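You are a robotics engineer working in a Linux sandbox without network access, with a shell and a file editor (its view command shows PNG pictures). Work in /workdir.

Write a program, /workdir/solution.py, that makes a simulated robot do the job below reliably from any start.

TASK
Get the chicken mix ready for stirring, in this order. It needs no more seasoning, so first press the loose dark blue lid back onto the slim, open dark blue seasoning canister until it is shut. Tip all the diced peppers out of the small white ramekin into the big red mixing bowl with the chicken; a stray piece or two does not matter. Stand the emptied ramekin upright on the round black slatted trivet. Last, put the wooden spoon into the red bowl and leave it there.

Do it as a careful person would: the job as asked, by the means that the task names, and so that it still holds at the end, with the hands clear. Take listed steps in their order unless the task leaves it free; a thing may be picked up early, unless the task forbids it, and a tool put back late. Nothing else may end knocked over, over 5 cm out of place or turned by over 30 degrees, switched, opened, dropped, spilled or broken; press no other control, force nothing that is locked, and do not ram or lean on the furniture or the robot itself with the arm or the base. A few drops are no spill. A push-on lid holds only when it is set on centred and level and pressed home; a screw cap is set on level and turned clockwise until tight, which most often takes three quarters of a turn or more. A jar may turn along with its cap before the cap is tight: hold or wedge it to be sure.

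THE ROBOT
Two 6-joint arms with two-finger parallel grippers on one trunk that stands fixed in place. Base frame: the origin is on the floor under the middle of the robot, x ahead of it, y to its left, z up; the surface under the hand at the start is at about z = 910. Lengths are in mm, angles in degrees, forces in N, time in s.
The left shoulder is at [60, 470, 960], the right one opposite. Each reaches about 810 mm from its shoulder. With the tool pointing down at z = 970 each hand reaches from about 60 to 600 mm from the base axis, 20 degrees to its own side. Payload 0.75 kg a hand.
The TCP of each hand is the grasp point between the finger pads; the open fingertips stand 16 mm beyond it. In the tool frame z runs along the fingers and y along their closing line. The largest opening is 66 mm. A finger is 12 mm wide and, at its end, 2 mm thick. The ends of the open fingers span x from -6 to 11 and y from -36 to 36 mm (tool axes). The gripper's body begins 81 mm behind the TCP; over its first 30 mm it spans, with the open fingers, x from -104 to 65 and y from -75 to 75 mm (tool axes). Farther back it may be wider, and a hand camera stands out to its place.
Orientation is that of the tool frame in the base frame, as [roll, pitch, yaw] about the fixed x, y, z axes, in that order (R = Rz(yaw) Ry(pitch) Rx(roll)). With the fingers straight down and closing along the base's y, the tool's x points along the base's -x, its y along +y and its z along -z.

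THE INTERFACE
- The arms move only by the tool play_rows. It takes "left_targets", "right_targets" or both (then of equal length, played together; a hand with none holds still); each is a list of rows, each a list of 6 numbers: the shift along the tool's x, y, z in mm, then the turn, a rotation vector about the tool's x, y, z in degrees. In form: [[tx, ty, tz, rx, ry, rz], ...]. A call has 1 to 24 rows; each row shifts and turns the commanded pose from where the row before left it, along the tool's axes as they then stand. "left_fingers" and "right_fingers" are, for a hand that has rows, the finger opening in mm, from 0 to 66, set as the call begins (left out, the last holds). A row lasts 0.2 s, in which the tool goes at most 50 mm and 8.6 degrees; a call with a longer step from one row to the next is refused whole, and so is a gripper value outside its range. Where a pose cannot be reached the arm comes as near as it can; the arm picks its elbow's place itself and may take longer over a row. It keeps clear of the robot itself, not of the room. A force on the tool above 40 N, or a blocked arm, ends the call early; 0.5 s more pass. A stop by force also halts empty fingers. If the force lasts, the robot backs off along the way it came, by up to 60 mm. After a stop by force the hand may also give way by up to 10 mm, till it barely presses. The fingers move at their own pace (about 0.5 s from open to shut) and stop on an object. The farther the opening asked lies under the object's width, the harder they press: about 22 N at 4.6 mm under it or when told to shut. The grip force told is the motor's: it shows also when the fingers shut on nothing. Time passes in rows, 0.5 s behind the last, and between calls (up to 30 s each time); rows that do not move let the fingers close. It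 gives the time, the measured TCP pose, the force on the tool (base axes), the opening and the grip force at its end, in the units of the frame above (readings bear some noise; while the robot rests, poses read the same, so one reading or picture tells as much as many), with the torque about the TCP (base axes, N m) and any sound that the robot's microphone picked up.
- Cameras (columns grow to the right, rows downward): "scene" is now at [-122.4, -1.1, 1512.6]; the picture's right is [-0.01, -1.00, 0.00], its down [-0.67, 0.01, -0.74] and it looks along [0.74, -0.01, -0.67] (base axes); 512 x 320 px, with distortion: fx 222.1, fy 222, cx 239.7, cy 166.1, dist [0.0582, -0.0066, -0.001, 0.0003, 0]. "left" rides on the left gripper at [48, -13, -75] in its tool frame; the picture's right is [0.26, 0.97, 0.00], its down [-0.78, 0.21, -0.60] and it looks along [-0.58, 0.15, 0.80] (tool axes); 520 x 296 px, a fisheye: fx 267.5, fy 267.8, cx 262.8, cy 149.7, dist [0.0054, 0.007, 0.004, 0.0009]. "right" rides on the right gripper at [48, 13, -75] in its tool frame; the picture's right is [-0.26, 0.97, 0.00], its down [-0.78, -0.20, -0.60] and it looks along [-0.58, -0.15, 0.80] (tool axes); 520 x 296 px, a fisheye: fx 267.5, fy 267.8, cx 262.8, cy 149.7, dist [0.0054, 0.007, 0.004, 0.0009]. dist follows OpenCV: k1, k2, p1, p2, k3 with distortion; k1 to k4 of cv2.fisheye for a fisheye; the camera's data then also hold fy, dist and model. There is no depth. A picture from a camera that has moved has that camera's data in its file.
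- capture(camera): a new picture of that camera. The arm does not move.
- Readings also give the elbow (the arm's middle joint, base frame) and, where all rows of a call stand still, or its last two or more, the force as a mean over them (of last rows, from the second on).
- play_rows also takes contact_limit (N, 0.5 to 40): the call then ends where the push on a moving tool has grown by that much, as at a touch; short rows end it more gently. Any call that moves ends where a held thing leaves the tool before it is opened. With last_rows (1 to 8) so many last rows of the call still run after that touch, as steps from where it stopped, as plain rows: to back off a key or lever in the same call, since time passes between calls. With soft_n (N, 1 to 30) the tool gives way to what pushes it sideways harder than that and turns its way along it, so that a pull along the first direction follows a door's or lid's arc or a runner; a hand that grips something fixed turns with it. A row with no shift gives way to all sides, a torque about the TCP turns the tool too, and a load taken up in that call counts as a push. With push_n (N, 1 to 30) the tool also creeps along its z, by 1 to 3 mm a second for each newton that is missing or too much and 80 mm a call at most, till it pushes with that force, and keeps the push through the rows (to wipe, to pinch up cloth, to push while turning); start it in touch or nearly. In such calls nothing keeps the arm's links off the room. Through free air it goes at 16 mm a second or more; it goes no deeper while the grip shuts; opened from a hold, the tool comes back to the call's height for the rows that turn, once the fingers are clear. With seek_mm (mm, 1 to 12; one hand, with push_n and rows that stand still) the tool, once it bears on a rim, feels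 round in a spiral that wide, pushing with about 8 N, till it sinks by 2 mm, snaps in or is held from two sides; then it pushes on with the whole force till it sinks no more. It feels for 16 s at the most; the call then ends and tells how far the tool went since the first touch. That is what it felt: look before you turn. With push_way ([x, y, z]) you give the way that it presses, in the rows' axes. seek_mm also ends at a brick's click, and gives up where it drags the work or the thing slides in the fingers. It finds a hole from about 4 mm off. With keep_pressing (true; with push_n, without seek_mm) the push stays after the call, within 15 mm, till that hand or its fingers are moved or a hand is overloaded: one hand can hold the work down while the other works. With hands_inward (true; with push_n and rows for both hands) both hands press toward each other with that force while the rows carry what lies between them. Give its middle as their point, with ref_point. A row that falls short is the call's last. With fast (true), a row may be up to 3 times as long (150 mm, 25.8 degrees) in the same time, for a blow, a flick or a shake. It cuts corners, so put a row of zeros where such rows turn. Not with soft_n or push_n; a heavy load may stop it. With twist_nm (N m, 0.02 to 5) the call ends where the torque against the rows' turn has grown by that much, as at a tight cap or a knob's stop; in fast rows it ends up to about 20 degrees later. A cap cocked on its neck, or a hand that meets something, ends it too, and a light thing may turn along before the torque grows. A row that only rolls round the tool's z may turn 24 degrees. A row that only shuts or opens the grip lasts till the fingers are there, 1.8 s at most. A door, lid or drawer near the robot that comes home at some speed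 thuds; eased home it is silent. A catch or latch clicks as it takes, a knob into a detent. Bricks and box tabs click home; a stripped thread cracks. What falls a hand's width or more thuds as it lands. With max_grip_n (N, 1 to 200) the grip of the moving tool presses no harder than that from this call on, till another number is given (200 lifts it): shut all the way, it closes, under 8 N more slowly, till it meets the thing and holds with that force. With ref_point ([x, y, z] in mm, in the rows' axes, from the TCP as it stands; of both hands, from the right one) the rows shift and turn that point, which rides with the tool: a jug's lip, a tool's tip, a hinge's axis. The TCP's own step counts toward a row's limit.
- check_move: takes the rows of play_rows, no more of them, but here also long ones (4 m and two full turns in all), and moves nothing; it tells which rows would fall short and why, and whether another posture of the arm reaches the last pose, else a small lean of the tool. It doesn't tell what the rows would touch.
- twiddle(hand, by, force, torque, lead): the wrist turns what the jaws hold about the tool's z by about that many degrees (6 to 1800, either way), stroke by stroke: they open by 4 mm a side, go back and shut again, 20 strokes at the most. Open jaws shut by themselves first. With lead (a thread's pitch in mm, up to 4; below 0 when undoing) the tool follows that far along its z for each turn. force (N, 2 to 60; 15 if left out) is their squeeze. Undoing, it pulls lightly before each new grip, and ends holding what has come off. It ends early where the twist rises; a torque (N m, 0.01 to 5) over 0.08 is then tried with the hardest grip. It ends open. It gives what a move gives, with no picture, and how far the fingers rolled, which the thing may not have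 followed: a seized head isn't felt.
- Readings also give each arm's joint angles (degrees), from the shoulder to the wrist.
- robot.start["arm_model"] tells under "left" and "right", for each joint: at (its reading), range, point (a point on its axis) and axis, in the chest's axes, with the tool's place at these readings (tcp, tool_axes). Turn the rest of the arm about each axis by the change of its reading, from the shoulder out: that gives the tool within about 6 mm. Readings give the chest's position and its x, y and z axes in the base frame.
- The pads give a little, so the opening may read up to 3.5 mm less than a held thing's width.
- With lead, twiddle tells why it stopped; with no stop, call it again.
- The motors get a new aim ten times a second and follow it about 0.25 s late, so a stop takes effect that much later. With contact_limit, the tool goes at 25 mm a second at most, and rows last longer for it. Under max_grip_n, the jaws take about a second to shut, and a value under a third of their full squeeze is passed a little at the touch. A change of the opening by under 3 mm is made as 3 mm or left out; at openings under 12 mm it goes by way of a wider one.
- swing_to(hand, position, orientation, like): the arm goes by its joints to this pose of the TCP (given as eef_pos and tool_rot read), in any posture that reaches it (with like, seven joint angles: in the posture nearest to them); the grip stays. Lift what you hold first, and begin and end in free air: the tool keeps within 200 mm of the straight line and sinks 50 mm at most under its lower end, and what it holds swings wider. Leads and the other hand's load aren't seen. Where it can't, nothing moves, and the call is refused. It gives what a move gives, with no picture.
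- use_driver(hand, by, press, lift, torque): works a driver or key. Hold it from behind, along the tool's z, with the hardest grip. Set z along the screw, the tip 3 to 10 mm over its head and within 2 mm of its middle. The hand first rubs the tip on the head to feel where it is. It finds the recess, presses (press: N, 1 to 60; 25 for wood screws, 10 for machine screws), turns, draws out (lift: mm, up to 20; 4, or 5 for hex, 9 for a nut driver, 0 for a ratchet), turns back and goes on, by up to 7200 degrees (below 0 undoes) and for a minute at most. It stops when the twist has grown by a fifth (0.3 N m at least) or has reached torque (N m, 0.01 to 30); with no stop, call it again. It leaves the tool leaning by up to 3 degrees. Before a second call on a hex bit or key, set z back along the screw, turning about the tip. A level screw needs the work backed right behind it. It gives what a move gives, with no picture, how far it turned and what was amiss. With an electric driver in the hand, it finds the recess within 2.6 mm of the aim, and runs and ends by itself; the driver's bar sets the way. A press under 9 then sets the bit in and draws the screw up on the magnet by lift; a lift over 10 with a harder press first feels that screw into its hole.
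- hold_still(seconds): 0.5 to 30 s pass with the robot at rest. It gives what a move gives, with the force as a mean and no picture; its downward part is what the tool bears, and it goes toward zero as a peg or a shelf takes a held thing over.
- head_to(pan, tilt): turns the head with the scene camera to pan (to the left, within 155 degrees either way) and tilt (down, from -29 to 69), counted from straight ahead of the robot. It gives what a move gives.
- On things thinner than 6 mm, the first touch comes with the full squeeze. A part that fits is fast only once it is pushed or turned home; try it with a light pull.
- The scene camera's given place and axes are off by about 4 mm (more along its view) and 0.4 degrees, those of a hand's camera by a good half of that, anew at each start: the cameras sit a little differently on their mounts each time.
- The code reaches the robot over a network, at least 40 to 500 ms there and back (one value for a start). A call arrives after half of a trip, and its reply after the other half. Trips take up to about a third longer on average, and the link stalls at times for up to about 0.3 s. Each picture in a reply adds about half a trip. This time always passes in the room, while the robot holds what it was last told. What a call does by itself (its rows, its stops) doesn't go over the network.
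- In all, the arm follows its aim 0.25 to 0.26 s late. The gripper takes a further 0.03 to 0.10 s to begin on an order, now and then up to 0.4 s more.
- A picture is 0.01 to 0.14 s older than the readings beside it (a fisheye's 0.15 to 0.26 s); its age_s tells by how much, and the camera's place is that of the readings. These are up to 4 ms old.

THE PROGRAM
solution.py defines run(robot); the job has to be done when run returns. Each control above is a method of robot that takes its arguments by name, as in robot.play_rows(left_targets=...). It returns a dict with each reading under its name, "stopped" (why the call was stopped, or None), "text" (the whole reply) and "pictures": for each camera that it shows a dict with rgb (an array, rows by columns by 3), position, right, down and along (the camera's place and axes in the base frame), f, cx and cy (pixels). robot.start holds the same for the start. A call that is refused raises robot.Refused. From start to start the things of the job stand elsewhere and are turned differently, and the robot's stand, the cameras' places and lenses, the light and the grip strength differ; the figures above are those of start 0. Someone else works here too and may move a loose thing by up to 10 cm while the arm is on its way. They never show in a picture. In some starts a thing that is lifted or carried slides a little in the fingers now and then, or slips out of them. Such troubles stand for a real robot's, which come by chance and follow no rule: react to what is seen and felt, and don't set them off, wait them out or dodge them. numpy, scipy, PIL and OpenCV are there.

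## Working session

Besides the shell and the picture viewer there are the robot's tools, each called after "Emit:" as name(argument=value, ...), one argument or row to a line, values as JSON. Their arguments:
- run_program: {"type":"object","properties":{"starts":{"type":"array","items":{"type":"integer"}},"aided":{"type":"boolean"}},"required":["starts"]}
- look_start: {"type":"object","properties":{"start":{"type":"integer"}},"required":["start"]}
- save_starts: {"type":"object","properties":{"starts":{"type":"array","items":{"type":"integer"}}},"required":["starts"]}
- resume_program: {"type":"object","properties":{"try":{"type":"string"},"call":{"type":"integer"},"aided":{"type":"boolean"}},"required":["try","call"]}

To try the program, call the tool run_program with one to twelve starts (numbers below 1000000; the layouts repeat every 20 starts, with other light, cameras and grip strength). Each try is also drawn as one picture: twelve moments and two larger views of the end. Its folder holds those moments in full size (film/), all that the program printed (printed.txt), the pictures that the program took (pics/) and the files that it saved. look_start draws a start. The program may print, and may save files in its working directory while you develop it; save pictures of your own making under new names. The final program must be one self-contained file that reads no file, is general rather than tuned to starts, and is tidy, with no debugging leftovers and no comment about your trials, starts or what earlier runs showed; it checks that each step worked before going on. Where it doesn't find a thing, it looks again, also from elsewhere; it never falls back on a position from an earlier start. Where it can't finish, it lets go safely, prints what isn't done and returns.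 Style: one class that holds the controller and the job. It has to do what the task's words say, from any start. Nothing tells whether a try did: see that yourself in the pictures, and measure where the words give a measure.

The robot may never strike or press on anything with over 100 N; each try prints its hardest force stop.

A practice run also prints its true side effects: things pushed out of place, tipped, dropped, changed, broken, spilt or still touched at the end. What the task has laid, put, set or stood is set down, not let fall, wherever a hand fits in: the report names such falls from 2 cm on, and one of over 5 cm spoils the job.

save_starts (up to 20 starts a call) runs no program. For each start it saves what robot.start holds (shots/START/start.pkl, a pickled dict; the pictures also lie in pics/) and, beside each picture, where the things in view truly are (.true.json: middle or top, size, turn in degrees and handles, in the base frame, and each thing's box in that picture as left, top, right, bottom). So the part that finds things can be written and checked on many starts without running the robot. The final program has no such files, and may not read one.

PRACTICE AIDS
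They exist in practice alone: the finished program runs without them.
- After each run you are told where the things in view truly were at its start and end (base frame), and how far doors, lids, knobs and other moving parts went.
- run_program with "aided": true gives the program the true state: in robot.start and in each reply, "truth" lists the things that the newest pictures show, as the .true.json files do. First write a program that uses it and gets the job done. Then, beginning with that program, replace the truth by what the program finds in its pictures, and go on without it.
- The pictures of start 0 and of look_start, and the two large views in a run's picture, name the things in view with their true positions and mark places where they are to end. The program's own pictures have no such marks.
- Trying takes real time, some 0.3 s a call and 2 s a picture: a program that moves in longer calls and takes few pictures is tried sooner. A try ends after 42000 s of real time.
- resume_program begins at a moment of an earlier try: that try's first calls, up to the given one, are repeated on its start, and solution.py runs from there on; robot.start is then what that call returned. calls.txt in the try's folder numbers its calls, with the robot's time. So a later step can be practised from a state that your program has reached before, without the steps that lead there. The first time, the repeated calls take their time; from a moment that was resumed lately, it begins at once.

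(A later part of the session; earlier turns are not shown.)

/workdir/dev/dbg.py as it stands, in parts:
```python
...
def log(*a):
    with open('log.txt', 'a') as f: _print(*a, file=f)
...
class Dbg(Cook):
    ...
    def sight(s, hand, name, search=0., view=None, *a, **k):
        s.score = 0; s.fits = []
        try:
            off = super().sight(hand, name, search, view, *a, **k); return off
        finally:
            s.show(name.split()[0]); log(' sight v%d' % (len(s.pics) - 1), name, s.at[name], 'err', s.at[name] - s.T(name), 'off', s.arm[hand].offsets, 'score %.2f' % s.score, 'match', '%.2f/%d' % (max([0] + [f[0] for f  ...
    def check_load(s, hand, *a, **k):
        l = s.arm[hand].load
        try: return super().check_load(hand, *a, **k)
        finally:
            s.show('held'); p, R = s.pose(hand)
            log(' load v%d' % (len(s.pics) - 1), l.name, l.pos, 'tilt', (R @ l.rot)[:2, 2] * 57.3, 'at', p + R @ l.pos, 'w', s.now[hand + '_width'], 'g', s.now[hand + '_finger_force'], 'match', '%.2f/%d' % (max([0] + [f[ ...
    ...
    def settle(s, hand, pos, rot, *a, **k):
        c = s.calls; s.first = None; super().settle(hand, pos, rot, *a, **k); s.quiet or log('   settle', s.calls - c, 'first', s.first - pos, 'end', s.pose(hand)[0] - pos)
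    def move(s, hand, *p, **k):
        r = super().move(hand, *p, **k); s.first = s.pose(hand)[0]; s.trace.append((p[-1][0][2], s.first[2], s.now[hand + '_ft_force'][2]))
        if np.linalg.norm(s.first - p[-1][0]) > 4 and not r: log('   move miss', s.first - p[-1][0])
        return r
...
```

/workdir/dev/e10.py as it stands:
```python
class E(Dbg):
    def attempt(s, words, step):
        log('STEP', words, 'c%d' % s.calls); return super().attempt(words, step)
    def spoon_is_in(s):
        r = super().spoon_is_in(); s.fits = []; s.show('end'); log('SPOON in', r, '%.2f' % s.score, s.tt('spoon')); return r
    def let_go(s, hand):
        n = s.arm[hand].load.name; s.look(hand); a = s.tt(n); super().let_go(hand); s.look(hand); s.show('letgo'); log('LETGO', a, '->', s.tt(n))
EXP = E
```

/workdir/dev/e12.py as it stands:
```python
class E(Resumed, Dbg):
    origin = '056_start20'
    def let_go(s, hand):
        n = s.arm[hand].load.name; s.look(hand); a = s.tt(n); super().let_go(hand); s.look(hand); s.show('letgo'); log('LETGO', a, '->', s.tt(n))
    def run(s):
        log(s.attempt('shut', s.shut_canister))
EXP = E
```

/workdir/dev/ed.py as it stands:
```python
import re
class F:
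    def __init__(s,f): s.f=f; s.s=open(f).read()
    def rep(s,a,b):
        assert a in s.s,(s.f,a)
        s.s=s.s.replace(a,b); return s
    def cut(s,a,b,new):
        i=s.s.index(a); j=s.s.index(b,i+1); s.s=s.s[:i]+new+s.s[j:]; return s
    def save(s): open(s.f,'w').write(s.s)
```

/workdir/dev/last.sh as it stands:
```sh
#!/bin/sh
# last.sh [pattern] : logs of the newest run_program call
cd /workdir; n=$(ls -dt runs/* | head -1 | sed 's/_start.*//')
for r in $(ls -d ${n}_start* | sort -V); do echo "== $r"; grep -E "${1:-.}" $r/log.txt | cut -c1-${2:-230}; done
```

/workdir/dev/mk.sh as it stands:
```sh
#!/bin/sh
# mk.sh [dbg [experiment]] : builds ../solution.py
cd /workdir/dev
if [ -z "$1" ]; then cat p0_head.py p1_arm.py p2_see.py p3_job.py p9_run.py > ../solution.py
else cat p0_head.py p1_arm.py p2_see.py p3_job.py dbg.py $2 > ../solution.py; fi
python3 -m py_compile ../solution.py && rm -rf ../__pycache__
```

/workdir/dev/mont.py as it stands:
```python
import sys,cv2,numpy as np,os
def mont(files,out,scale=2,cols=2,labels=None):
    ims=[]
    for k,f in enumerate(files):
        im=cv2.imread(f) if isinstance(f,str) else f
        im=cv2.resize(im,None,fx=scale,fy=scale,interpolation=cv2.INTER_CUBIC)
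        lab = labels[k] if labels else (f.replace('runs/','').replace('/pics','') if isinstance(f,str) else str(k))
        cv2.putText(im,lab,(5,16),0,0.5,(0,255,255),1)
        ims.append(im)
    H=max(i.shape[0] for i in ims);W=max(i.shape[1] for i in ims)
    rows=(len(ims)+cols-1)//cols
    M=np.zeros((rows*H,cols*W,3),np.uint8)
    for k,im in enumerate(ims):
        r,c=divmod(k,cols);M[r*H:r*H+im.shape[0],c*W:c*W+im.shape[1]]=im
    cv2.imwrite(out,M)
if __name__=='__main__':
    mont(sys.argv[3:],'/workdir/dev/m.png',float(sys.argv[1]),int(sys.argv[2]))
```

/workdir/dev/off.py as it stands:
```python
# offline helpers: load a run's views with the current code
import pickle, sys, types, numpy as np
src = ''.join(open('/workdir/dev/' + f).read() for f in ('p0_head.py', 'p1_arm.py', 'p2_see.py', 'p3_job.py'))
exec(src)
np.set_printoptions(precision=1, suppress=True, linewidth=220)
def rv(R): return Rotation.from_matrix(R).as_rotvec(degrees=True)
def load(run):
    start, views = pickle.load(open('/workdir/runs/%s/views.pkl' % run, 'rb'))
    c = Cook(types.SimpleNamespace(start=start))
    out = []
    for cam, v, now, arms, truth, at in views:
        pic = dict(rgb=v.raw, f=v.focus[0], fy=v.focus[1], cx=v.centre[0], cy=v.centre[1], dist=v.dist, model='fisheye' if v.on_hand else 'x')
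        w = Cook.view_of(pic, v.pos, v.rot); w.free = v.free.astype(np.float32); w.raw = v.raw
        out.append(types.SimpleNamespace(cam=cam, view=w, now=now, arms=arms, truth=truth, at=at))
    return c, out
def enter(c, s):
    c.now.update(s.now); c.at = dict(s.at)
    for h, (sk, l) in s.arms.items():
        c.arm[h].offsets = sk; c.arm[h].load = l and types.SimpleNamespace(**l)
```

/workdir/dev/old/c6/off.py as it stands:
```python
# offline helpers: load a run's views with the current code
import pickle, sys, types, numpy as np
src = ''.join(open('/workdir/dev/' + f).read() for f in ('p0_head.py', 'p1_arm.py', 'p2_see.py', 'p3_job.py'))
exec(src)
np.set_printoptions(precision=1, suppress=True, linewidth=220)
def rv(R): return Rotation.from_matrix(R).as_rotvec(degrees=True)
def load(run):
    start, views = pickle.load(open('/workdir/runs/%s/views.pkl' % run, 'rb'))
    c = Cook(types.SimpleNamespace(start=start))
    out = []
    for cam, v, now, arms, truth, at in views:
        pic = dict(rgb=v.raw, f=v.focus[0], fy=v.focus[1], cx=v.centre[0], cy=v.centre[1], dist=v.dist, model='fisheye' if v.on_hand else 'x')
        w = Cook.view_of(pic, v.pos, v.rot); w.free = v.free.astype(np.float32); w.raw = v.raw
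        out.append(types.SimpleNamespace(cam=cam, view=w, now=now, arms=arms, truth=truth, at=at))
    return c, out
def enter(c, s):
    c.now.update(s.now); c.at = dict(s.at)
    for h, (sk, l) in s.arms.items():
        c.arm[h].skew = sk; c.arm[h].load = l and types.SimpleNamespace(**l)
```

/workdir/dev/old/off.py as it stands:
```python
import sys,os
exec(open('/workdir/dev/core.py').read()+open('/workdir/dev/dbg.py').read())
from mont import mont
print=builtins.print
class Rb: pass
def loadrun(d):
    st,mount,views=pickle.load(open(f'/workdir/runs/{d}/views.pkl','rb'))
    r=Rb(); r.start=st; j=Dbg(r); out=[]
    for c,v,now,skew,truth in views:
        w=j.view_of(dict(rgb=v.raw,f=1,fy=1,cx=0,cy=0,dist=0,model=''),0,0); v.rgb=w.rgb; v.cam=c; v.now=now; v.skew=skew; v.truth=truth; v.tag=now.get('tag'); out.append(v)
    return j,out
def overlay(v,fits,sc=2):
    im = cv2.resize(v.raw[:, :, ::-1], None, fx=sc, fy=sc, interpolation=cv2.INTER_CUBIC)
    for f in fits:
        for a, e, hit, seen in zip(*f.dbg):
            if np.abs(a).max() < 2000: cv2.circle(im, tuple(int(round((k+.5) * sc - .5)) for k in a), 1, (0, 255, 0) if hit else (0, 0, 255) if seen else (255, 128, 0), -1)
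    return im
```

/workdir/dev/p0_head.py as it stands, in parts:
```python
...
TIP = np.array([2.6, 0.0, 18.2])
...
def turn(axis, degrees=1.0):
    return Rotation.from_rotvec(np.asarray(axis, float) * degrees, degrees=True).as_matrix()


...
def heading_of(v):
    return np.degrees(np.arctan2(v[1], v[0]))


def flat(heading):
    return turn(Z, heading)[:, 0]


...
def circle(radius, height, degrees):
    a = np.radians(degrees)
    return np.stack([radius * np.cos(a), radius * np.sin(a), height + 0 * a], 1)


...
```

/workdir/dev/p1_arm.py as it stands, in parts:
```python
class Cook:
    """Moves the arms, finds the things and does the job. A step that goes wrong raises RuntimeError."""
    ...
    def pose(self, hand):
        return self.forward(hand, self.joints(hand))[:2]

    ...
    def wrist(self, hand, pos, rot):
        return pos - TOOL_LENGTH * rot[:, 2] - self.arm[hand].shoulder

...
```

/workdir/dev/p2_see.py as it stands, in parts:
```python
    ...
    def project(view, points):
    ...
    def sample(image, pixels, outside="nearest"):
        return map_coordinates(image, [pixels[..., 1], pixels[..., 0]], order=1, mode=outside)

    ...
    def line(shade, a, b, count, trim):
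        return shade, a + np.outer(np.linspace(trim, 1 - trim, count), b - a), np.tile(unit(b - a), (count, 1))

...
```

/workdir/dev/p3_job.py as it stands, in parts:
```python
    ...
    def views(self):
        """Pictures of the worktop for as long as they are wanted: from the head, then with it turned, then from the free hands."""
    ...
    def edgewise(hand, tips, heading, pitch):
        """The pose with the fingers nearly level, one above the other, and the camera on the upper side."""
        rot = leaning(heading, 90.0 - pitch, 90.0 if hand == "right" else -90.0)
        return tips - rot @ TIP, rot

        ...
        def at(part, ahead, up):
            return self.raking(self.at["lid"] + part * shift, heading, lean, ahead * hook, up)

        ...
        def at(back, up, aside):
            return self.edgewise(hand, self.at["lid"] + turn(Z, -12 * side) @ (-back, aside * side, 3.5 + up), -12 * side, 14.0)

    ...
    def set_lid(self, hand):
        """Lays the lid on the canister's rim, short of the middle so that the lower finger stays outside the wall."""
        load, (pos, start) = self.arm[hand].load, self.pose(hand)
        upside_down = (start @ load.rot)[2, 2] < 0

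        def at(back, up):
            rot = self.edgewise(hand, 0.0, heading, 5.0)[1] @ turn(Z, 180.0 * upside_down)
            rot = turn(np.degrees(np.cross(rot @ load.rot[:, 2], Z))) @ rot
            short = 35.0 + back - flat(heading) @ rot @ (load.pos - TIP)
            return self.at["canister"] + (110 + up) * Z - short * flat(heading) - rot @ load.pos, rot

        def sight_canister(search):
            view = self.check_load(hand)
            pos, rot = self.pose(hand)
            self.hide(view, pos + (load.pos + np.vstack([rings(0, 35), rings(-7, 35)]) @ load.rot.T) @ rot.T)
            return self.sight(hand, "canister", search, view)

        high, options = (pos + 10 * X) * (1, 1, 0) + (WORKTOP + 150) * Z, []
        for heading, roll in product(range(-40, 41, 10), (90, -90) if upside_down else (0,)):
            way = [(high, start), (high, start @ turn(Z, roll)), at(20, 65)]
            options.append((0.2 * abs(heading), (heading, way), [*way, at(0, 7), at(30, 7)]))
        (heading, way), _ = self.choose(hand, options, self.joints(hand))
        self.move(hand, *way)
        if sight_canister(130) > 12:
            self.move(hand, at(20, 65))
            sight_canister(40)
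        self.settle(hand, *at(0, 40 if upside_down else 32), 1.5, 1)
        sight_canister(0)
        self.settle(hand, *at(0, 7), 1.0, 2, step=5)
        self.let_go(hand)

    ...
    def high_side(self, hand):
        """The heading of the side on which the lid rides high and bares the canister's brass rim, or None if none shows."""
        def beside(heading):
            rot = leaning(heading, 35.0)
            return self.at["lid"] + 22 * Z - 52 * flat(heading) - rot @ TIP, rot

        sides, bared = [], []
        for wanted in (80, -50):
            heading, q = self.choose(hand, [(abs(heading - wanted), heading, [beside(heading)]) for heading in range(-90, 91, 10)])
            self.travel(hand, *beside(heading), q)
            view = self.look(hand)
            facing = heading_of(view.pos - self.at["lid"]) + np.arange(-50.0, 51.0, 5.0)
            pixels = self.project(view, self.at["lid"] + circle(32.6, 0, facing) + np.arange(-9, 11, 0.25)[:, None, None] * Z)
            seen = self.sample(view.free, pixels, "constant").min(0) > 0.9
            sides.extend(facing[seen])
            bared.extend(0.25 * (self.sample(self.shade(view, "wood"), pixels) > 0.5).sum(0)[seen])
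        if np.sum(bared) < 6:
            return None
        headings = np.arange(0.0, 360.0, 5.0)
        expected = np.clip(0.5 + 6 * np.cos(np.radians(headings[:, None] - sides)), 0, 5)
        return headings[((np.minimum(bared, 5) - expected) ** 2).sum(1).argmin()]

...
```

View /workdir/dev/m.png

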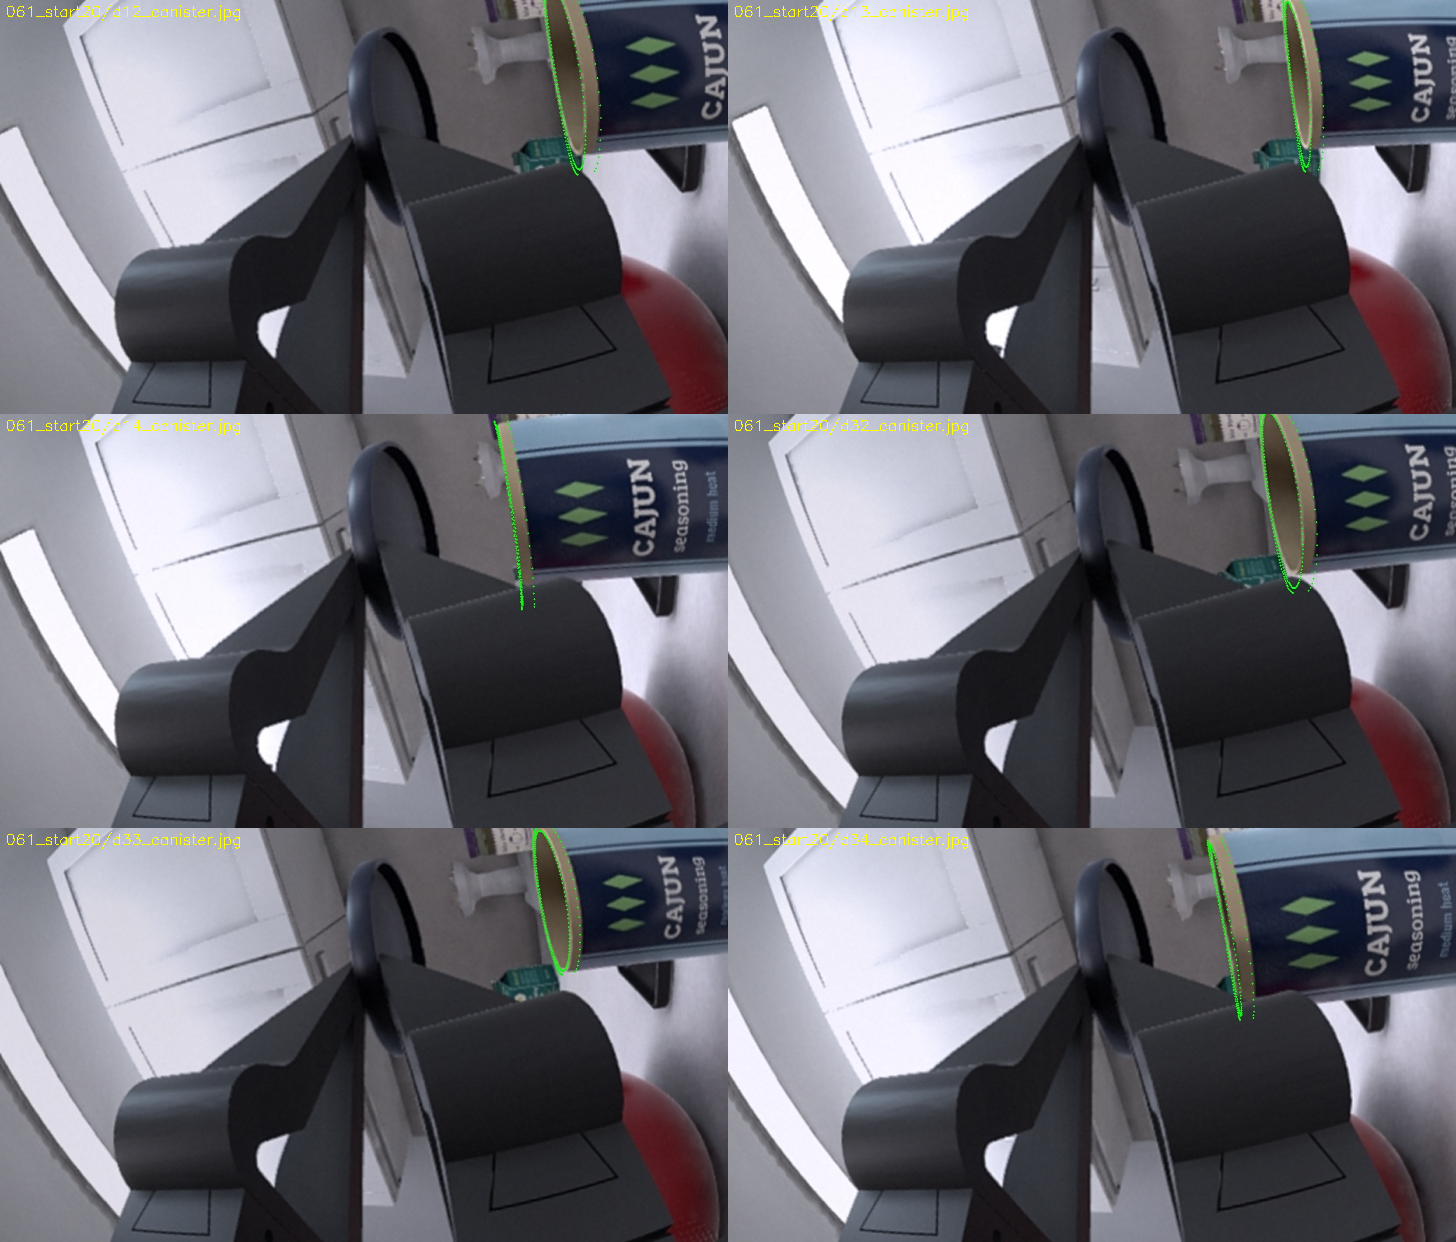

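```bash
cd /workdir/dev; ls ../runs | tail -40 | tr '\n' ' '; cat > t_sides.py <<'EOF'
exec(open('off.py').read())
import glob, os, re
runs = sys.argv[1:]
old_outline = Cook.outline
def new_outline(self, name, eye, shade='coolness'):
    e = old_outline(self, name, eye)
    if name == 'canister':
        radius = 32.4
        facing = np.degrees(np.arccos(min(radius / np.hypot(eye[0], eye[1]), 1.0)))
        left, right = circle(radius, 0.0, heading_of(eye) + np.array([-facing, facing]))
        e += [self.line(shade, right - 80 * Z, right - 8 * Z, 20, 0.0), self.line(shade, left - 8 * Z, left - 80 * Z, 20, 0.0)]
    return e
for run in runs:
    if not os.path.exists('/workdir/runs/%s/views.pkl' % run): continue
    c, V = load(run)
    L = open('/workdir/runs/%s/log.txt' % run).read()
    for m in re.finditer(r'sight v(\d+) canister .*score (\S+) match', L):
        i = int(m.group(1)); search = 130 if float(m.group(2)) > 0 else 0
        s = V[i]; out = []
        for ol in (old_outline, new_outline):
            Cook.outline = ol; enter(c, s); c.surveyed = {}
            hand = s.cam; view = s.view; ld = c.arm[hand].load
            c.look = lambda h: view; c.holds = lambda h: True
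            try:
                c.check_load(hand)
                pos, rot = c.pose(hand)
                fits = []; bf = Cook.best_fit
                c.best_fit = lambda *a: fits.append(bf(c, *a)) or fits[-1]
                try: c.sight(hand, 'canister', search, view)
                finally: del c.best_fit
                lid = pos + rot @ (ld.pos - 3.5 * ld.rot[:, 2])
                tl, tc = (np.array(s.truth[n]['centre']) for n in ('canister lid', 'seasoning canister'))
                out.append('%s m%.2f' % ((c.at['canister'] + 55 * Z - lid) - (tc - tl), fits[-1].match))
            except RuntimeError as e: out.append(str(e))
        print(run, i, search, ' | '.join(out))
EOF
python3 t_sides.py 061_start20 062_start62 060_start20 060_start22 060_start15 060_start10 060_start12 059_start14
```

```text
053_start3 053_start4 053_start5 053_start6 053_start7 053_start8 054_start8 055_start15 055_start16 055_start3 055_start4 055_start5 055_start6 055_start7 055_start9 056_start10 056_start11 056_start12 056_start13 056_start14 056_start17 056_start18 056_start19 056_start20 056_start22 056_start26 056_start27 057_start60 058_start14 059_start14 060_start10 060_start12 060_start15 060_start17 060_start18 060_start20 060_start22 060_start26 061_start20 062_start62 061_start20 12 130 the lid hangs askew in the fingers | the lid hangs askew in the fingers
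061_start20 13 130 the lid hangs askew in the fingers | the lid hangs askew in the fingers
061_start20 14 0 the lid hangs askew in the fingers | the lid hangs askew in the fingers
061_start20 32 130 the lid hangs askew in the fingers | the lid hangs askew in the fingers
061_start20 33 130 the lid hangs askew in the fingers | the lid hangs askew in the fingers
061_start20 34 0 the lid hangs askew in the fingers | the lid hangs askew in the fingers
062_start62 12 130 [ 2.9 -2.2  7.1] m0.98 | [ 2.7 -2.2  7.2] m0.97
062_start62 13 0 [-0.7 -1.5  3.7] m0.76 | [-0.9 -1.4  3.8] m0.77
060_start20 12 130 [-0.3 -5.1  8.4] m0.97 | [-0.2 -5.2  8.3] m0.95
060_start20 13 0 [-0.9  0.9  5.7] m0.90 | [-1.   1.   5.8] m0.88
060_start22 12 130 [ 4.5  1.1 14.2] m0.92 | [ 3.4  1.4 14.7] m0.87
060_start22 13 0 [ 1.  -0.   4.7] m0.87 | [0.1 0.1 4.8] m0.86
060_start15 12 130 [-1.9  1.3  8.3] m0.93 | [0.3 0.7 7.2] m0.90
060_start15 13 130 [-1.5 -2.1 11.2] m0.91 | [-1.5 -2.1 11.2] m0.89
060_start15 14 0 [-4.1  0.5  5.4] m0.90 | [-4.2  0.5  5.4] m0.87
060_start10 12 130 the lid hangs askew in the fingers | the lid hangs askew in the fingers
060_start10 13 0 the lid hangs askew in the fingers | the lid hangs askew in the fingers
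060_start12 12 130 the lid hangs askew in the fingers | the lid hangs askew in the fingers
060_start12 13 0 [ 1.9 -2.8  8.7] m0.74 | [ 1.7 -2.7  8.7] m0.76
059_start14 13 130 the lid hangs askew in the fingers | the lid hangs askew in the fingers
059_start14 14 0 the lid hangs askew in the fingers | the lid hangs askew in the fingers
```

```bash
cd /workdir/dev; python3 - <<'EOF'
s=open('t_sides.py').read()
s=s.replace("hand = s.cam; view = s.view; ld = c.arm[hand].load","hand = s.cam; view = s.view; ld = types.SimpleNamespace(**(V[i+1].arms[hand][1] or s.arms[hand][1]))").replace("                c.check_load(hand)\n","")
open('t_sides.py','w').write(s)
EOF
python3 t_sides.py 061_start20 062_start62 060_start20 060_start22 060_start15 060_start10 060_start12 059_start14 056_start{10,11,12,13,14,17,18,19,20,22,26,27}
```

```text
061_start20 12 130 [-11.9  -3.1   2.1] m0.78 | [-11.8  -3.    2.1] m0.73
061_start20 13 130 [-20.6  -2.4   2.6] m0.78 | [-20.6  -2.4   2.6] m0.73
061_start20 14 0 [-23.7  -2.3  -0.1] m0.57 | [-24.1  -1.6  -0.1] m0.54
061_start20 32 130 [-15.2  -2.3   3.7] m0.85 | [ 2.6 -2.2  0.4] m0.82
061_start20 33 130 [ 0.3 -3.   0.3] m0.83 | [ 1.4 -3.   0.1] m0.82
061_start20 34 0 [-5.  -0.9  0.6] m0.49 | [-4.1 -3.4  0.1] m0.48
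062_start62 12 130 [ 1.7 -1.  -0.4] m0.98 | [ 1.6 -0.9 -0.4] m0.97
062_start62 13 0 [-1.1  0.4 -0.8] m0.76 | [-1.3  0.5 -0.8] m0.77
060_start20 12 130 [ 0.2 -2.3  0.5] m0.97 | [ 0.3 -2.3  0.5] m0.95
060_start20 13 0 [-0.   0.3  2.7] m0.90 | [-0.2  0.4  2.8] m0.88
060_start22 12 130 [ 1.1 -1.7 -0.3] m0.92 | [ 0.  -1.3  0.2] m0.87
060_start22 13 0 [ 0.7 -0.3  1.7] m0.87 | [-0.2 -0.2  1.9] m0.86
060_start15 12 130 [-5.2  1.7  2.2] m0.93 | [-3.1  1.1  1.1] m0.90
060_start15 13 130 [-2.6 -0.6  0.2] m0.91 | [-2.6 -0.6  0.2] m0.89
060_start15 14 0 [-5.   0.9  3. ] m0.90 | [-5.1  0.9  3. ] m0.87
060_start10 12 130 [ 3.2 -3.6  0.1] m0.96 | [ 2.9 -3.4  0.3] m0.95
060_start10 13 0 [ 2.2 -1.  -0.9] m0.93 | [ 1.8 -0.8 -0.8] m0.92
060_start12 12 130 [ 2.3 -1.4  0.5] m0.97 | [ 2.5 -1.4  0.5] m0.94
060_start12 13 0 [ 1.3 -0.9  0.4] m0.74 | [ 1.1 -0.8  0.4] m0.76
059_start14 13 130 [ 1.7 -3.2 -0.2] m0.91 | [-0.5 -2.3  0.8] m0.89
059_start14 14 0 [-0.2 -0.5 -4.6] m0.82 | [-0.5 -0.3 -4.4] m0.81
056_start10 21 130 [-0.  -1.4  0.1] m0.99 | [-0.1 -1.4  0.1] m0.94
056_start10 22 0 [-0.9  0.7 -0.5] m0.85 | [-1.5  1.1 -0.3] m0.86
056_start12 21 130 [ 0.2 -1.1  0. ] m0.97 | [ 0.2 -1.   0.1] m0.94
056_start12 22 0 [-1.4 -0.2  0.6] m0.88 | [-1.8  0.1  0.7] m0.89
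056_start13 12 130 [ 1.7 -1.1 -0.6] m0.93 | [-3.5  0.8  1.9] m0.91
056_start13 13 0 [-1.5  1.  -0.6] m0.71 | [-1.   1.  -0.7] m0.73
056_start14 13 130 [ 2.5 -4.9 -0.3] m0.92 | [ 1.2 -4.5  0.3] m0.87
056_start14 14 0 [ 1.6 -0.1 -0.2] m0.73 | [ 1.5 -0.  -0.1] m0.71
056_start17 12 130 [ 1.1 -6.1 -1.4] m0.95 | [ 1.1 -6.1 -1.3] m0.94
056_start17 13 0 [ 3.2  0.8 -2.3] m0.82 | [ 3.2  0.8 -2.3] m0.81
056_start18 12 130 [ 1.4 -1.8  2.5] m0.95 | [ 1.3 -1.8  2.6] m0.92
056_start18 13 0 [ 0.8  0.5 -0.5] m0.81 | [ 0.7  0.6 -0.4] m0.76
056_start20 12 130 [-0.3 -1.7  1.8] m0.96 | [-0.3 -1.7  1.8] m0.95
056_start20 13 0 [-0.7 -0.2  2.6] m0.80 | [-0.7 -0.2  2.6] m0.79
056_start22 12 130 [ 1.6 -2.5  0.1] m0.93 | [ 1.2 -2.5  0.3] m0.90
056_start22 13 0 [-0.4 -0.1  2.4] m0.90 | [-0.7  0.   2.4] m0.86
056_start26 13 130 [ 3.7 -4.1 -1.7] m0.83 | [ 2.5 -3.7 -1.2] m0.81
056_start26 14 0 [ 2.9 -0.2 -0.3] m0.50 | [ 3.  -0.1 -0.2] m0.50
056_start26 33 130 [ 5.7 -3.  -0.6] m0.86 | [ 4.1 -2.4  0.1] m0.80
056_start26 34 0 [ 6.4 -1.3 -1.2] m0.55 | [ 6.5 -0.8 -1.2] m0.54
```

```bash
cd /workdir/dev; cat > t_roll.py <<'EOF'
exec(open('off.py').read())
c, V = load('061_start20')
for i in (13, 33):
    s = V[i]; enter(c, s); hand = s.cam; ld = c.arm[hand].load; can = np.array([401., -286, 910])
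    pos0, rot0 = c.pose(hand); heading = round(heading_of(rot0[:, 2]) / 10) * 10
    print('heading', heading, heading_of(rot0[:, 2]))
    def at(back, up, aside):
        rot = c.edgewise(hand, 0.0, heading, 5.0)[1] @ turn(Z, 180.0)
        rot = turn(np.degrees(np.cross(rot @ ld.rot[:, 2], Z))) @ rot
        short = 35.0 + back - flat(heading) @ rot @ (ld.pos - TIP)
        return can + (110 + up) * Z - short * flat(heading) - rot @ ld.pos + aside * rot[:, 0], rot
    for back, up, aside in [(20, 65, 0), (40, 65, 0), (55, 65, 0), (55, 75, 0), (55, 75, 8), (70, 80, 0), (70, 80, 10), (70, 80, 18), (40, 65, 6), (40, 55, 6)]:
        pos, rot = at(back, up, aside); v = s.view; off, ax = c.arm[hand].camera
        v.pos, v.rot = pos + rot @ off, rot @ ax
        px = c.project(v, can + circle(32.6, 110, np.arange(0, 360, 5.)))
        print(back, up, aside, 'rows', px[:, 1].min().round(), px[:, 1].max().round(), 'cols', px[:, 0].min().round(), px[:, 0].max().round(), 'free %.2f' % (c.sample(v.free, px, 'constant') > .9).mean(), 'wrist', np.linalg.norm(c.wrist(hand, pos, rot)).round())
EOF
python3 t_roll.py
```

```text
heading -10 -10.45651921828435
20 65 0 rows -5.0 115.0 cols 396.0 418.0 free 0.56 wrist 246.0
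40 65 0 rows -10.0 97.0 cols 391.0 411.0 free 0.64 wrist 244.0
55 65 0 rows -12.0 86.0 cols 389.0 407.0 free 0.76 wrist 243.0
55 75 0 rows -14.0 85.0 cols 403.0 424.0 free 0.75 wrist 245.0
55 75 8 rows -2.0 96.0 cols 404.0 423.0 free 0.72 wrist 237.0
70 80 0 rows -17.0 75.0 cols 406.0 426.0 free 0.72 wrist 247.0
70 80 10 rows -3.0 88.0 cols 407.0 426.0 free 0.82 wrist 237.0
70 80 18 rows 8.0 98.0 cols 408.0 426.0 free 0.78 wrist 229.0
40 65 6 rows 0.0 106.0 cols 392.0 411.0 free 0.75 wrist 238.0
40 55 6 rows 2.0 107.0 cols 377.0 393.0 free 0.76 wrist 236.0
heading -10 -10.276121047828518
20 65 0 rows -6.0 109.0 cols 380.0 410.0 free 0.60 wrist 251.0
40 65 0 rows -9.0 92.0 cols 374.0 400.0 free 0.75 wrist 249.0
55 65 0 rows -12.0 82.0 cols 371.0 394.0 free 0.78 wrist 249.0
55 75 0 rows -14.0 81.0 cols 384.0 410.0 free 0.75 wrist 252.0
55 75 8 rows -2.0 91.0 cols 385.0 410.0 free 0.86 wrist 245.0
70 80 0 rows -16.0 71.0 cols 386.0 411.0 free 0.72 wrist 254.0
70 80 10 rows -3.0 83.0 cols 387.0 411.0 free 0.89 wrist 245.0
70 80 18 rows 8.0 93.0 cols 388.0 411.0 free 0.88 wrist 238.0
40 65 6 rows 0.0 101.0 cols 376.0 400.0 free 0.82 wrist 244.0
40 55 6 rows 2.0 103.0 cols 361.0 383.0 free 0.82 wrist 240.0
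```

```bash
cd /workdir/dev; python3 - <<'EOF'
from ed import *
F('p3_job.py').rep('''        upside_down = (start @ load.rot)[2, 2] < 0

        def at(back, up):
''','''        upside_down = (start @ load.rot)[2, 2] < 0
        lookout = (70, 80, 16) if upside_down else (20, 65)  # rolled over, the camera rides low and needs more distance

        def at(back, up, aside=0.0):
''').rep('''            return self.at["canister"] + (110 + up) * Z - short * flat(heading) - rot @ load.pos, rot
''','''            return self.at["canister"] + (110 + up) * Z - short * flat(heading) + rot @ (aside * X - load.pos), rot
''').rep('''(high, start @ turn(Z, roll)), at(20, 65)]''','''(high, start @ turn(Z, roll)), at(*lookout)]''').rep('''            self.move(hand, at(20, 65))
            sight_canister(40)
        self.settle(hand, *at(0, 40 if upside_down else 32), 1.5, 1)
        sight_canister(0)
        self.settle(hand, *at(0, 7), 1.0, 2, step=5)
''','''            self.move(hand, at(*lookout))
            sight_canister(40)
        self.settle(hand, *at(0, 32), 1.5, 1)
        if upside_down:
            self.check_load(hand)
        else:
            sight_canister(0)
        self.settle(hand, *at(2 * upside_down, 7), 1.0, 2, step=5)
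''').save()
EOF
./mk.sh dbg e12.py
```

```text
(no output)
```

Emit:
resume_program(
  try="056_start20",
  call=99,
  aided=true,
)

```text
start 20: the program ran to its end; ended at 282 s after 91 calls; force stops 0; side effects: none; picture: runs/063_start20/film.png
truly, at the start (base frame, mm): seasoning canister middle [400.0, -280.0, 965.0], turned -90.0 degrees; ramekin middle [360.0, 190.0, 939.0], turned -90.0 degrees; mixing bowl middle [400.0, -50.0, 966.0], turned -90.0 degrees; trivet middle [340.0, 360.0, 919.0], turned -90.0 degrees; wooden spoon middle [537.0, -345.0, 922.0], turned -89.0 degrees; canister lid middle [340.0, -380.0, 914.0], turned -90.0 degrees; spoon rest middle [537.0, -335.0, 917.0], turned -89.0 degrees; top worktop unit drawer middle [458.0, 370.0, 780.0], slid to 0.0 (shut 0.0, open 475.0)
truly, at the end (base frame, mm): seasoning canister middle [401.0, -283.0, 965.0], turned -87.0 degrees; ramekin middle [360.0, 190.0, 939.0], turned -90.0 degrees; mixing bowl middle [400.0, -50.0, 966.0], turned -90.0 degrees; trivet middle [340.0, 360.0, 919.0], turned -90.0 degrees; wooden spoon middle [537.0, -345.0, 922.0], turned -89.0 degrees; canister lid middle [401.0, -283.0, 1018.0], turned -115.0 degrees; spoon rest middle [537.0, -335.0, 917.0], turned -89.0 degrees; top worktop unit drawer middle [458.0, 370.0, 780.0], slid to 0.0 (shut 0.0, open 475.0)
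truly, parts that move: top worktop unit drawer slides from 0 (shut) to 475 (open) mm: 0 at the start, 0 to 0 on the way, 0 at the end; left pan cupboard door turns from 0 (shut) to 108 (open) degrees: 0 at the start, 0 to 0 on the way, 0 at the end
```

```bash
cd /workdir; dev/last.sh 'sight|load|LETGO|PRINT|upside|LID|STOP' 200; R=runs/063_start20; python3 dev/mont.py 0.6 2 $R/d*_canister.jpg
```

```text
== runs/063_start20
 sight v2 lid [ 331.5 -180.3  910. ] err [ 3.5 -1.3 -0.5] off [-0.1  0.3  0.  -1.2  0.  -0.1] score 0.92 match 0.98/1
 sight v5 lid [ 272.  -181.   910.7] err [ 2.  -0.   0.2] off [-0.3  0.3 -0.  -1.4  0.1 -0.5] score 0.98 match 0.97/1
 sight v8 lid [ 234.4 -200.7  909.3] err [ 1.4 -1.7 -1.2] off [-0.3  0.1 -0.  -1.7  0.8 -0.6] score 0.46 match 0.98/1
 upside down True
 sight v9 lid [ 234.4 -200.9  909.7] err [ 1.4 -1.9 -0.8] off [-0.3  0.1 -0.1 -1.8  0.9 -0.7] score 0.64 match 0.98/1
 sight v10 lid [ 234.6 -200.9  909.7] err [ 1.6 -1.9 -0.8] off [-0.3  0.1 -0.1 -1.8  0.9 -0.7] score 0.00 match 0.93/1
 load v11 lid [-4.   3.5 41.9] tilt [12.9 -6.3] at [ 280.4 -201.7  967. ] w 5.9 g 22.9 match 0.95/4 | true lid [278.0, -198.0, 971.0] tilt 165 yaw 92.0 canister [401.0, -282.0, 965.0] tilt 0 yaw -87.0
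 load v12 lid [-5.7  3.8 42.9] tilt [1.1 0.8] at [ 327.7 -285.1 1099. ] w 5.6 g 22.6 match 0.73/10 | true lid [326.0, -283.0, 1094.0] tilt 1 yaw -113.0 canister [401.0, -282.0, 965.0] tilt 0 yaw -87.0
 sight v12 canister [ 402.  -286.7  910.7] err [ 1.  -4.7  0.7] off [-0.4  0.2 -0.2 -1.8  0.9 -0.6] score 0.67 match 0.81/8
 load v13 lid [-5.   4.1 43. ] tilt [0.1 0.8] at [ 391.3 -285.  1052.6] w 5.9 g 22.7 match 0.72/10 | true lid [390.0, -281.0, 1048.0] tilt 0 yaw -113.0 canister [401.0, -282.0, 965.0] tilt 0 yaw -87.0
LETGO lid [388.0, -281.0, 1024.0] tilt 0 yaw -113.0 -> lid [387.0, -281.0, 1022.0] tilt 10 yaw -113.0
LID down v16 c61 shift [13.8 -1.8] err [ 1.7 -6.3 -2.5] match 0.85 score 1.00 lid-can -14,1,57 t10 high 356 can 401,-282
LID nudge v17 err [-12.6  -3.7  -0.5] match 0.96
LID down v18 c75 shift None err [ 1.3 -6.7 -1.1] match 1.00 score 0.91 lid-can 0,0,55 t0 high 180 can 401,-283
LID high None
```

View /workdir/dev/m.png

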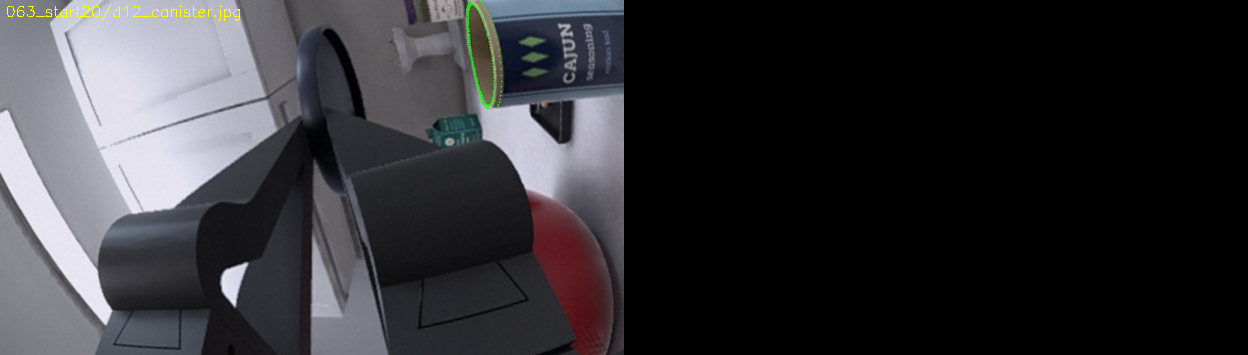

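```bash
cd /workdir/dev; ./mk.sh dbg e10.py; mkdir -p old/c10; cp p*.py old/c10/
```

```text
(no output)
```

Emit:
run_program(
  starts=[65,74,75,76,77,79],
  aided=true,
)

```text
start 65: the program ran to its end; ended at 225 s after 182 calls; force stops 0; side effects: none; picture: runs/064_start65/film.png
truly, at the start (base frame, mm): seasoning canister middle [400.0, -230.0, 965.0], turned -90.0 degrees; ramekin middle [360.0, 240.0, 939.0], turned -90.0 degrees; mixing bowl middle [400.0, 0.0, 966.0], turned -90.0 degrees; trivet middle [340.0, 410.0, 919.0], turned -90.0 degrees; wooden spoon middle [537.0, -295.0, 922.0], turned -89.0 degrees; canister lid middle [340.0, -330.0, 914.0], turned -90.0 degrees; spoon rest middle [537.0, -285.0, 917.0], turned -89.0 degrees; top worktop unit drawer middle [458.0, 420.0, 780.0], slid to 0.0 (shut 0.0, open 475.0); chip bowl middle [580.0, -700.0, 953.0], turned -90.0 degrees
truly, at the end (base frame, mm): seasoning canister middle [399.0, -230.0, 965.0], turned -90.0 degrees; ramekin middle [334.0, 416.0, 957.0], turned -169.0 degrees; mixing bowl middle [400.0, 0.0, 966.0], turned -90.0 degrees; trivet middle [340.0, 410.0, 919.0], turned -90.0 degrees; wooden spoon middle [399.0, 79.0, 1011.0], turned -92.0 degrees; canister lid middle [399.0, -230.0, 1018.0], turned -84.0 degrees; spoon rest middle [545.0, -284.0, 917.0], turned -88.0 degrees; top worktop unit drawer middle [458.0, 420.0, 780.0], slid to 0.0 (shut 0.0, open 475.0); chip bowl middle [580.0, -700.0, 953.0], turned -90.0 degrees
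truly, parts that move: top worktop unit drawer slides from 0 (shut) to 475 (open) mm: 0 at the start, 0 to 0 on the way, 0 at the end; right pan cupboard door turns from 0 (shut) to 108 (open) degrees: 0 at the start, 0 to 0 on the way, 0 at the end; left pan cupboard door turns from 0 (shut) to 108 (open) degrees: 0 at the start, 0 to 0 on the way, 0 at the end; second worktop unit drawer slides from 0 (shut) to 475 (open) mm: 0 at the start, 0 to 0 on the way, 0 at the end
done

start 74: the program ran to its end; ended at 286 s after 211 calls; force stops 0; side effects: none; picture: runs/064_start74/film.png
truly, at the start (base frame, mm): seasoning canister middle [400.0, -330.0, 965.0], turned -90.0 degrees; ramekin middle [360.0, 140.0, 939.0], turned -90.0 degrees; mixing bowl middle [400.0, -100.0, 966.0], turned -90.0 degrees; trivet middle [340.0, 310.0, 919.0], turned -90.0 degrees; wooden spoon middle [537.0, -395.0, 922.0], turned -89.0 degrees; canister lid middle [340.0, -430.0, 914.0], turned -90.0 degrees; spoon rest middle [537.0, -385.0, 917.0], turned -89.0 degrees; top worktop unit drawer middle [458.0, 320.0, 780.0], slid to 0.0 (shut 0.0, open 475.0)
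truly, at the end (base frame, mm): seasoning canister middle [403.0, -331.0, 965.0], turned -90.0 degrees; ramekin middle [341.0, 306.0, 957.0], turned -98.0 degrees; mixing bowl middle [400.0, -100.0, 966.0], turned -90.0 degrees; trivet middle [340.0, 310.0, 919.0], turned -90.0 degrees; wooden spoon middle [394.0, -18.0, 1011.0], turned -89.0 degrees; canister lid middle [403.0, -331.0, 1018.0], turned -73.0 degrees; spoon rest middle [529.0, -385.0, 917.0], turned -90.0 degrees; top worktop unit drawer middle [458.0, 320.0, 780.0], slid to 0.0 (shut 0.0, open 475.0)
truly, parts that move: top worktop unit drawer slides from 0 (shut) to 475 (open) mm: 0 at the start, 0 to 0 on the way, 0 at the end; right pan cupboard door turns from 0 (shut) to 108 (open) degrees: 0 at the start, 0 to 0 on the way, 0 at the end; left pan cupboard door turns from 0 (shut) to 108 (open) degrees: 0 at the start, 0 to 0 on the way, 0 at the end; second worktop unit drawer slides from 0 (shut) to 475 (open) mm: 0 at the start, 0 to 0 on the way, 0 at the end
done

start 75: the program ran to its end; ended at 266 s after 212 calls; force stops 0; side effects: none; picture: runs/064_start75/film.png
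truly, at the start (base frame, mm): seasoning canister middle [500.0, -180.0, 965.0], turned -90.0 degrees; ramekin middle [460.0, 290.0, 939.0], turned -90.0 degrees; mixing bowl middle [500.0, 50.0, 966.0], turned -90.0 degrees; trivet middle [440.0, 460.0, 919.0], turned -90.0 degrees; wooden spoon middle [637.0, -245.0, 922.0], turned -89.0 degrees; canister lid middle [440.0, -280.0, 914.0], turned -90.0 degrees
truly, at the end (base frame, mm): seasoning canister middle [487.0, -162.0, 965.0], turned -97.0 degrees; ramekin middle [423.0, 461.0, 957.0], turned -75.0 degrees; mixing bowl middle [500.0, 50.0, 966.0], turned -90.0 degrees; trivet middle [440.0, 460.0, 919.0], turned -90.0 degrees; wooden spoon middle [570.0, 70.0, 1007.0], turned -147.0 degrees; canister lid middle [487.0, -162.0, 1018.0], turned -96.0 degrees
truly, parts that move: right pan cupboard door turns from 0 (shut) to 108 (open) degrees: 0 at the start, 0 to 0 on the way, 0 at the end; top worktop unit drawer slides from 0 (shut) to 475 (open) mm: 0 at the start, 0 to 0 on the way, 0 at the end; second worktop unit drawer slides from 0 (shut) to 475 (open) mm: 0 at the start, 0 to 0 on the way, 0 at the end
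could not put the spoon into the bowl: the right hand has no way to get there
done

start 76: the program ran to its end; ended at 272 s after 204 calls; force stops 0; side effects: none; picture: runs/064_start76/film.png
truly, at the start (base frame, mm): seasoning canister middle [450.0, -280.0, 965.0], turned -90.0 degrees; ramekin middle [410.0, 190.0, 939.0], turned -90.0 degrees; mixing bowl middle [450.0, -50.0, 966.0], turned -90.0 degrees; trivet middle [390.0, 360.0, 919.0], turned -90.0 degrees; wooden spoon middle [587.0, -345.0, 922.0], turned -89.0 degrees; canister lid middle [390.0, -380.0, 914.0], turned -90.0 degrees; spoon rest middle [587.0, -335.0, 917.0], turned -89.0 degrees; top worktop unit drawer middle [508.0, 370.0, 780.0], slid to 0.0 (shut 0.0, open 475.0)
truly, at the end (base frame, mm): seasoning canister middle [451.0, -280.0, 965.0], turned -91.0 degrees; ramekin middle [380.0, 371.0, 957.0], turned -69.0 degrees; mixing bowl middle [450.0, -50.0, 966.0], turned -90.0 degrees; trivet middle [390.0, 360.0, 919.0], turned -90.0 degrees; wooden spoon middle [443.0, 36.0, 1012.0], turned -87.0 degrees; canister lid middle [451.0, -280.0, 1018.0], turned -80.0 degrees; spoon rest middle [589.0, -334.0, 917.0], turned -89.0 degrees; top worktop unit drawer middle [508.0, 370.0, 780.0], slid to 0.0 (shut 0.0, open 475.0)
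truly, parts that move: top worktop unit drawer slides from 0 (shut) to 475 (open) mm: 0 at the start, 0 to 0 on the way, 0 at the end; right pan cupboard door turns from 0 (shut) to 108 (open) degrees: 0 at the start, 0 to 0 on the way, 0 at the end; left pan cupboard door turns from 0 (shut) to 108 (open) degrees: 0 at the start, 0 to 0 on the way, 0 at the end; second worktop unit drawer slides from 0 (shut) to 475 (open) mm: 0 at the start, 0 to 0 on the way, 0 at the end
done

start 77: the program ran to its end; ended at 263 s after 198 calls; force stops 0; side effects: none; picture: runs/064_start77/film.png
truly, at the start (base frame, mm): seasoning canister middle [450.0, -330.0, 965.0], turned -90.0 degrees; ramekin middle [410.0, 140.0, 939.0], turned -90.0 degrees; mixing bowl middle [450.0, -100.0, 966.0], turned -90.0 degrees; trivet middle [390.0, 310.0, 919.0], turned -90.0 degrees; wooden spoon middle [587.0, -395.0, 922.0], turned -89.0 degrees; canister lid middle [390.0, -430.0, 914.0], turned -90.0 degrees; spoon rest middle [587.0, -385.0, 917.0], turned -89.0 degrees
truly, at the end (base frame, mm): seasoning canister middle [450.0, -331.0, 965.0], turned -90.0 degrees; ramekin middle [389.0, 307.0, 957.0], turned -60.0 degrees; mixing bowl middle [450.0, -100.0, 966.0], turned -90.0 degrees; trivet middle [390.0, 310.0, 919.0], turned -90.0 degrees; wooden spoon middle [442.0, -26.0, 1008.0], turned -91.0 degrees; canister lid middle [450.0, -331.0, 1018.0], turned -81.0 degrees; spoon rest middle [589.0, -385.0, 917.0], turned -89.0 degrees
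truly, parts that move: right pan cupboard door turns from 0 (shut) to 108 (open) degrees: 0 at the start, 0 to 0 on the way, 0 at the end; left pan cupboard door turns from 0 (shut) to 108 (open) degrees: 0 at the start, 0 to 0 on the way, 0 at the end; top worktop unit drawer slides from 0 (shut) to 475 (open) mm: 0 at the start, 0 to 0 on the way, 0 at the end; second worktop unit drawer slides from 0 (shut) to 475 (open) mm: 0 at the start, 0 to 0 on the way, 0 at the end
done

start 79: the program ran to its end; ended at 294 s after 199 calls; force stops 0; side effects: none; picture: runs/064_start79/film.png
truly, at the start (base frame, mm): seasoning canister middle [400.0, -180.0, 965.0], turned -90.0 degrees; ramekin middle [360.0, 290.0, 939.0], turned -90.0 degrees; mixing bowl middle [400.0, 50.0, 966.0], turned -90.0 degrees; trivet middle [340.0, 460.0, 919.0], turned -90.0 degrees; wooden spoon middle [537.0, -245.0, 922.0], turned -89.0 degrees; canister lid middle [340.0, -280.0, 914.0], turned -90.0 degrees; chip bowl middle [580.0, -650.0, 953.0], turned -90.0 degrees; top worktop unit drawer middle [458.0, 470.0, 780.0], slid to 0.0 (shut 0.0, open 475.0); spoon rest middle [537.0, -235.0, 917.0], turned -89.0 degrees
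truly, at the end (base frame, mm): seasoning canister middle [401.0, -180.0, 965.0], turned -90.0 degrees; ramekin middle [343.0, 463.0, 957.0], turned -87.0 degrees; mixing bowl middle [400.0, 50.0, 966.0], turned -90.0 degrees; trivet middle [340.0, 460.0, 919.0], turned -90.0 degrees; wooden spoon middle [412.0, 131.0, 1012.0], turned -101.0 degrees; canister lid middle [401.0, -180.0, 1018.0], turned -80.0 degrees; chip bowl middle [580.0, -650.0, 953.0], turned -90.0 degrees; spoon rest middle [533.0, -235.0, 917.0], turned -89.0 degrees; top worktop unit drawer middle [458.0, 470.0, 780.0], slid to 0.0 (shut 0.0, open 475.0)
truly, parts that move: top worktop unit drawer slides from 0 (shut) to 475 (open) mm: 0 at the start, 0 to 0 on the way, 0 at the end; right pan cupboard door turns from 0 (shut) to 108 (open) degrees: 0 at the start, 0 to 0 on the way, 0 at the end; second worktop unit drawer slides from 0 (shut) to 475 (open) mm: 0 at the start, 0 to 0 on the way, 0 at the end
could not tip the peppers into the bowl: stopped in row 6 (left hand): the held thing left the tool; the commanded pose is now the measured one
done
```

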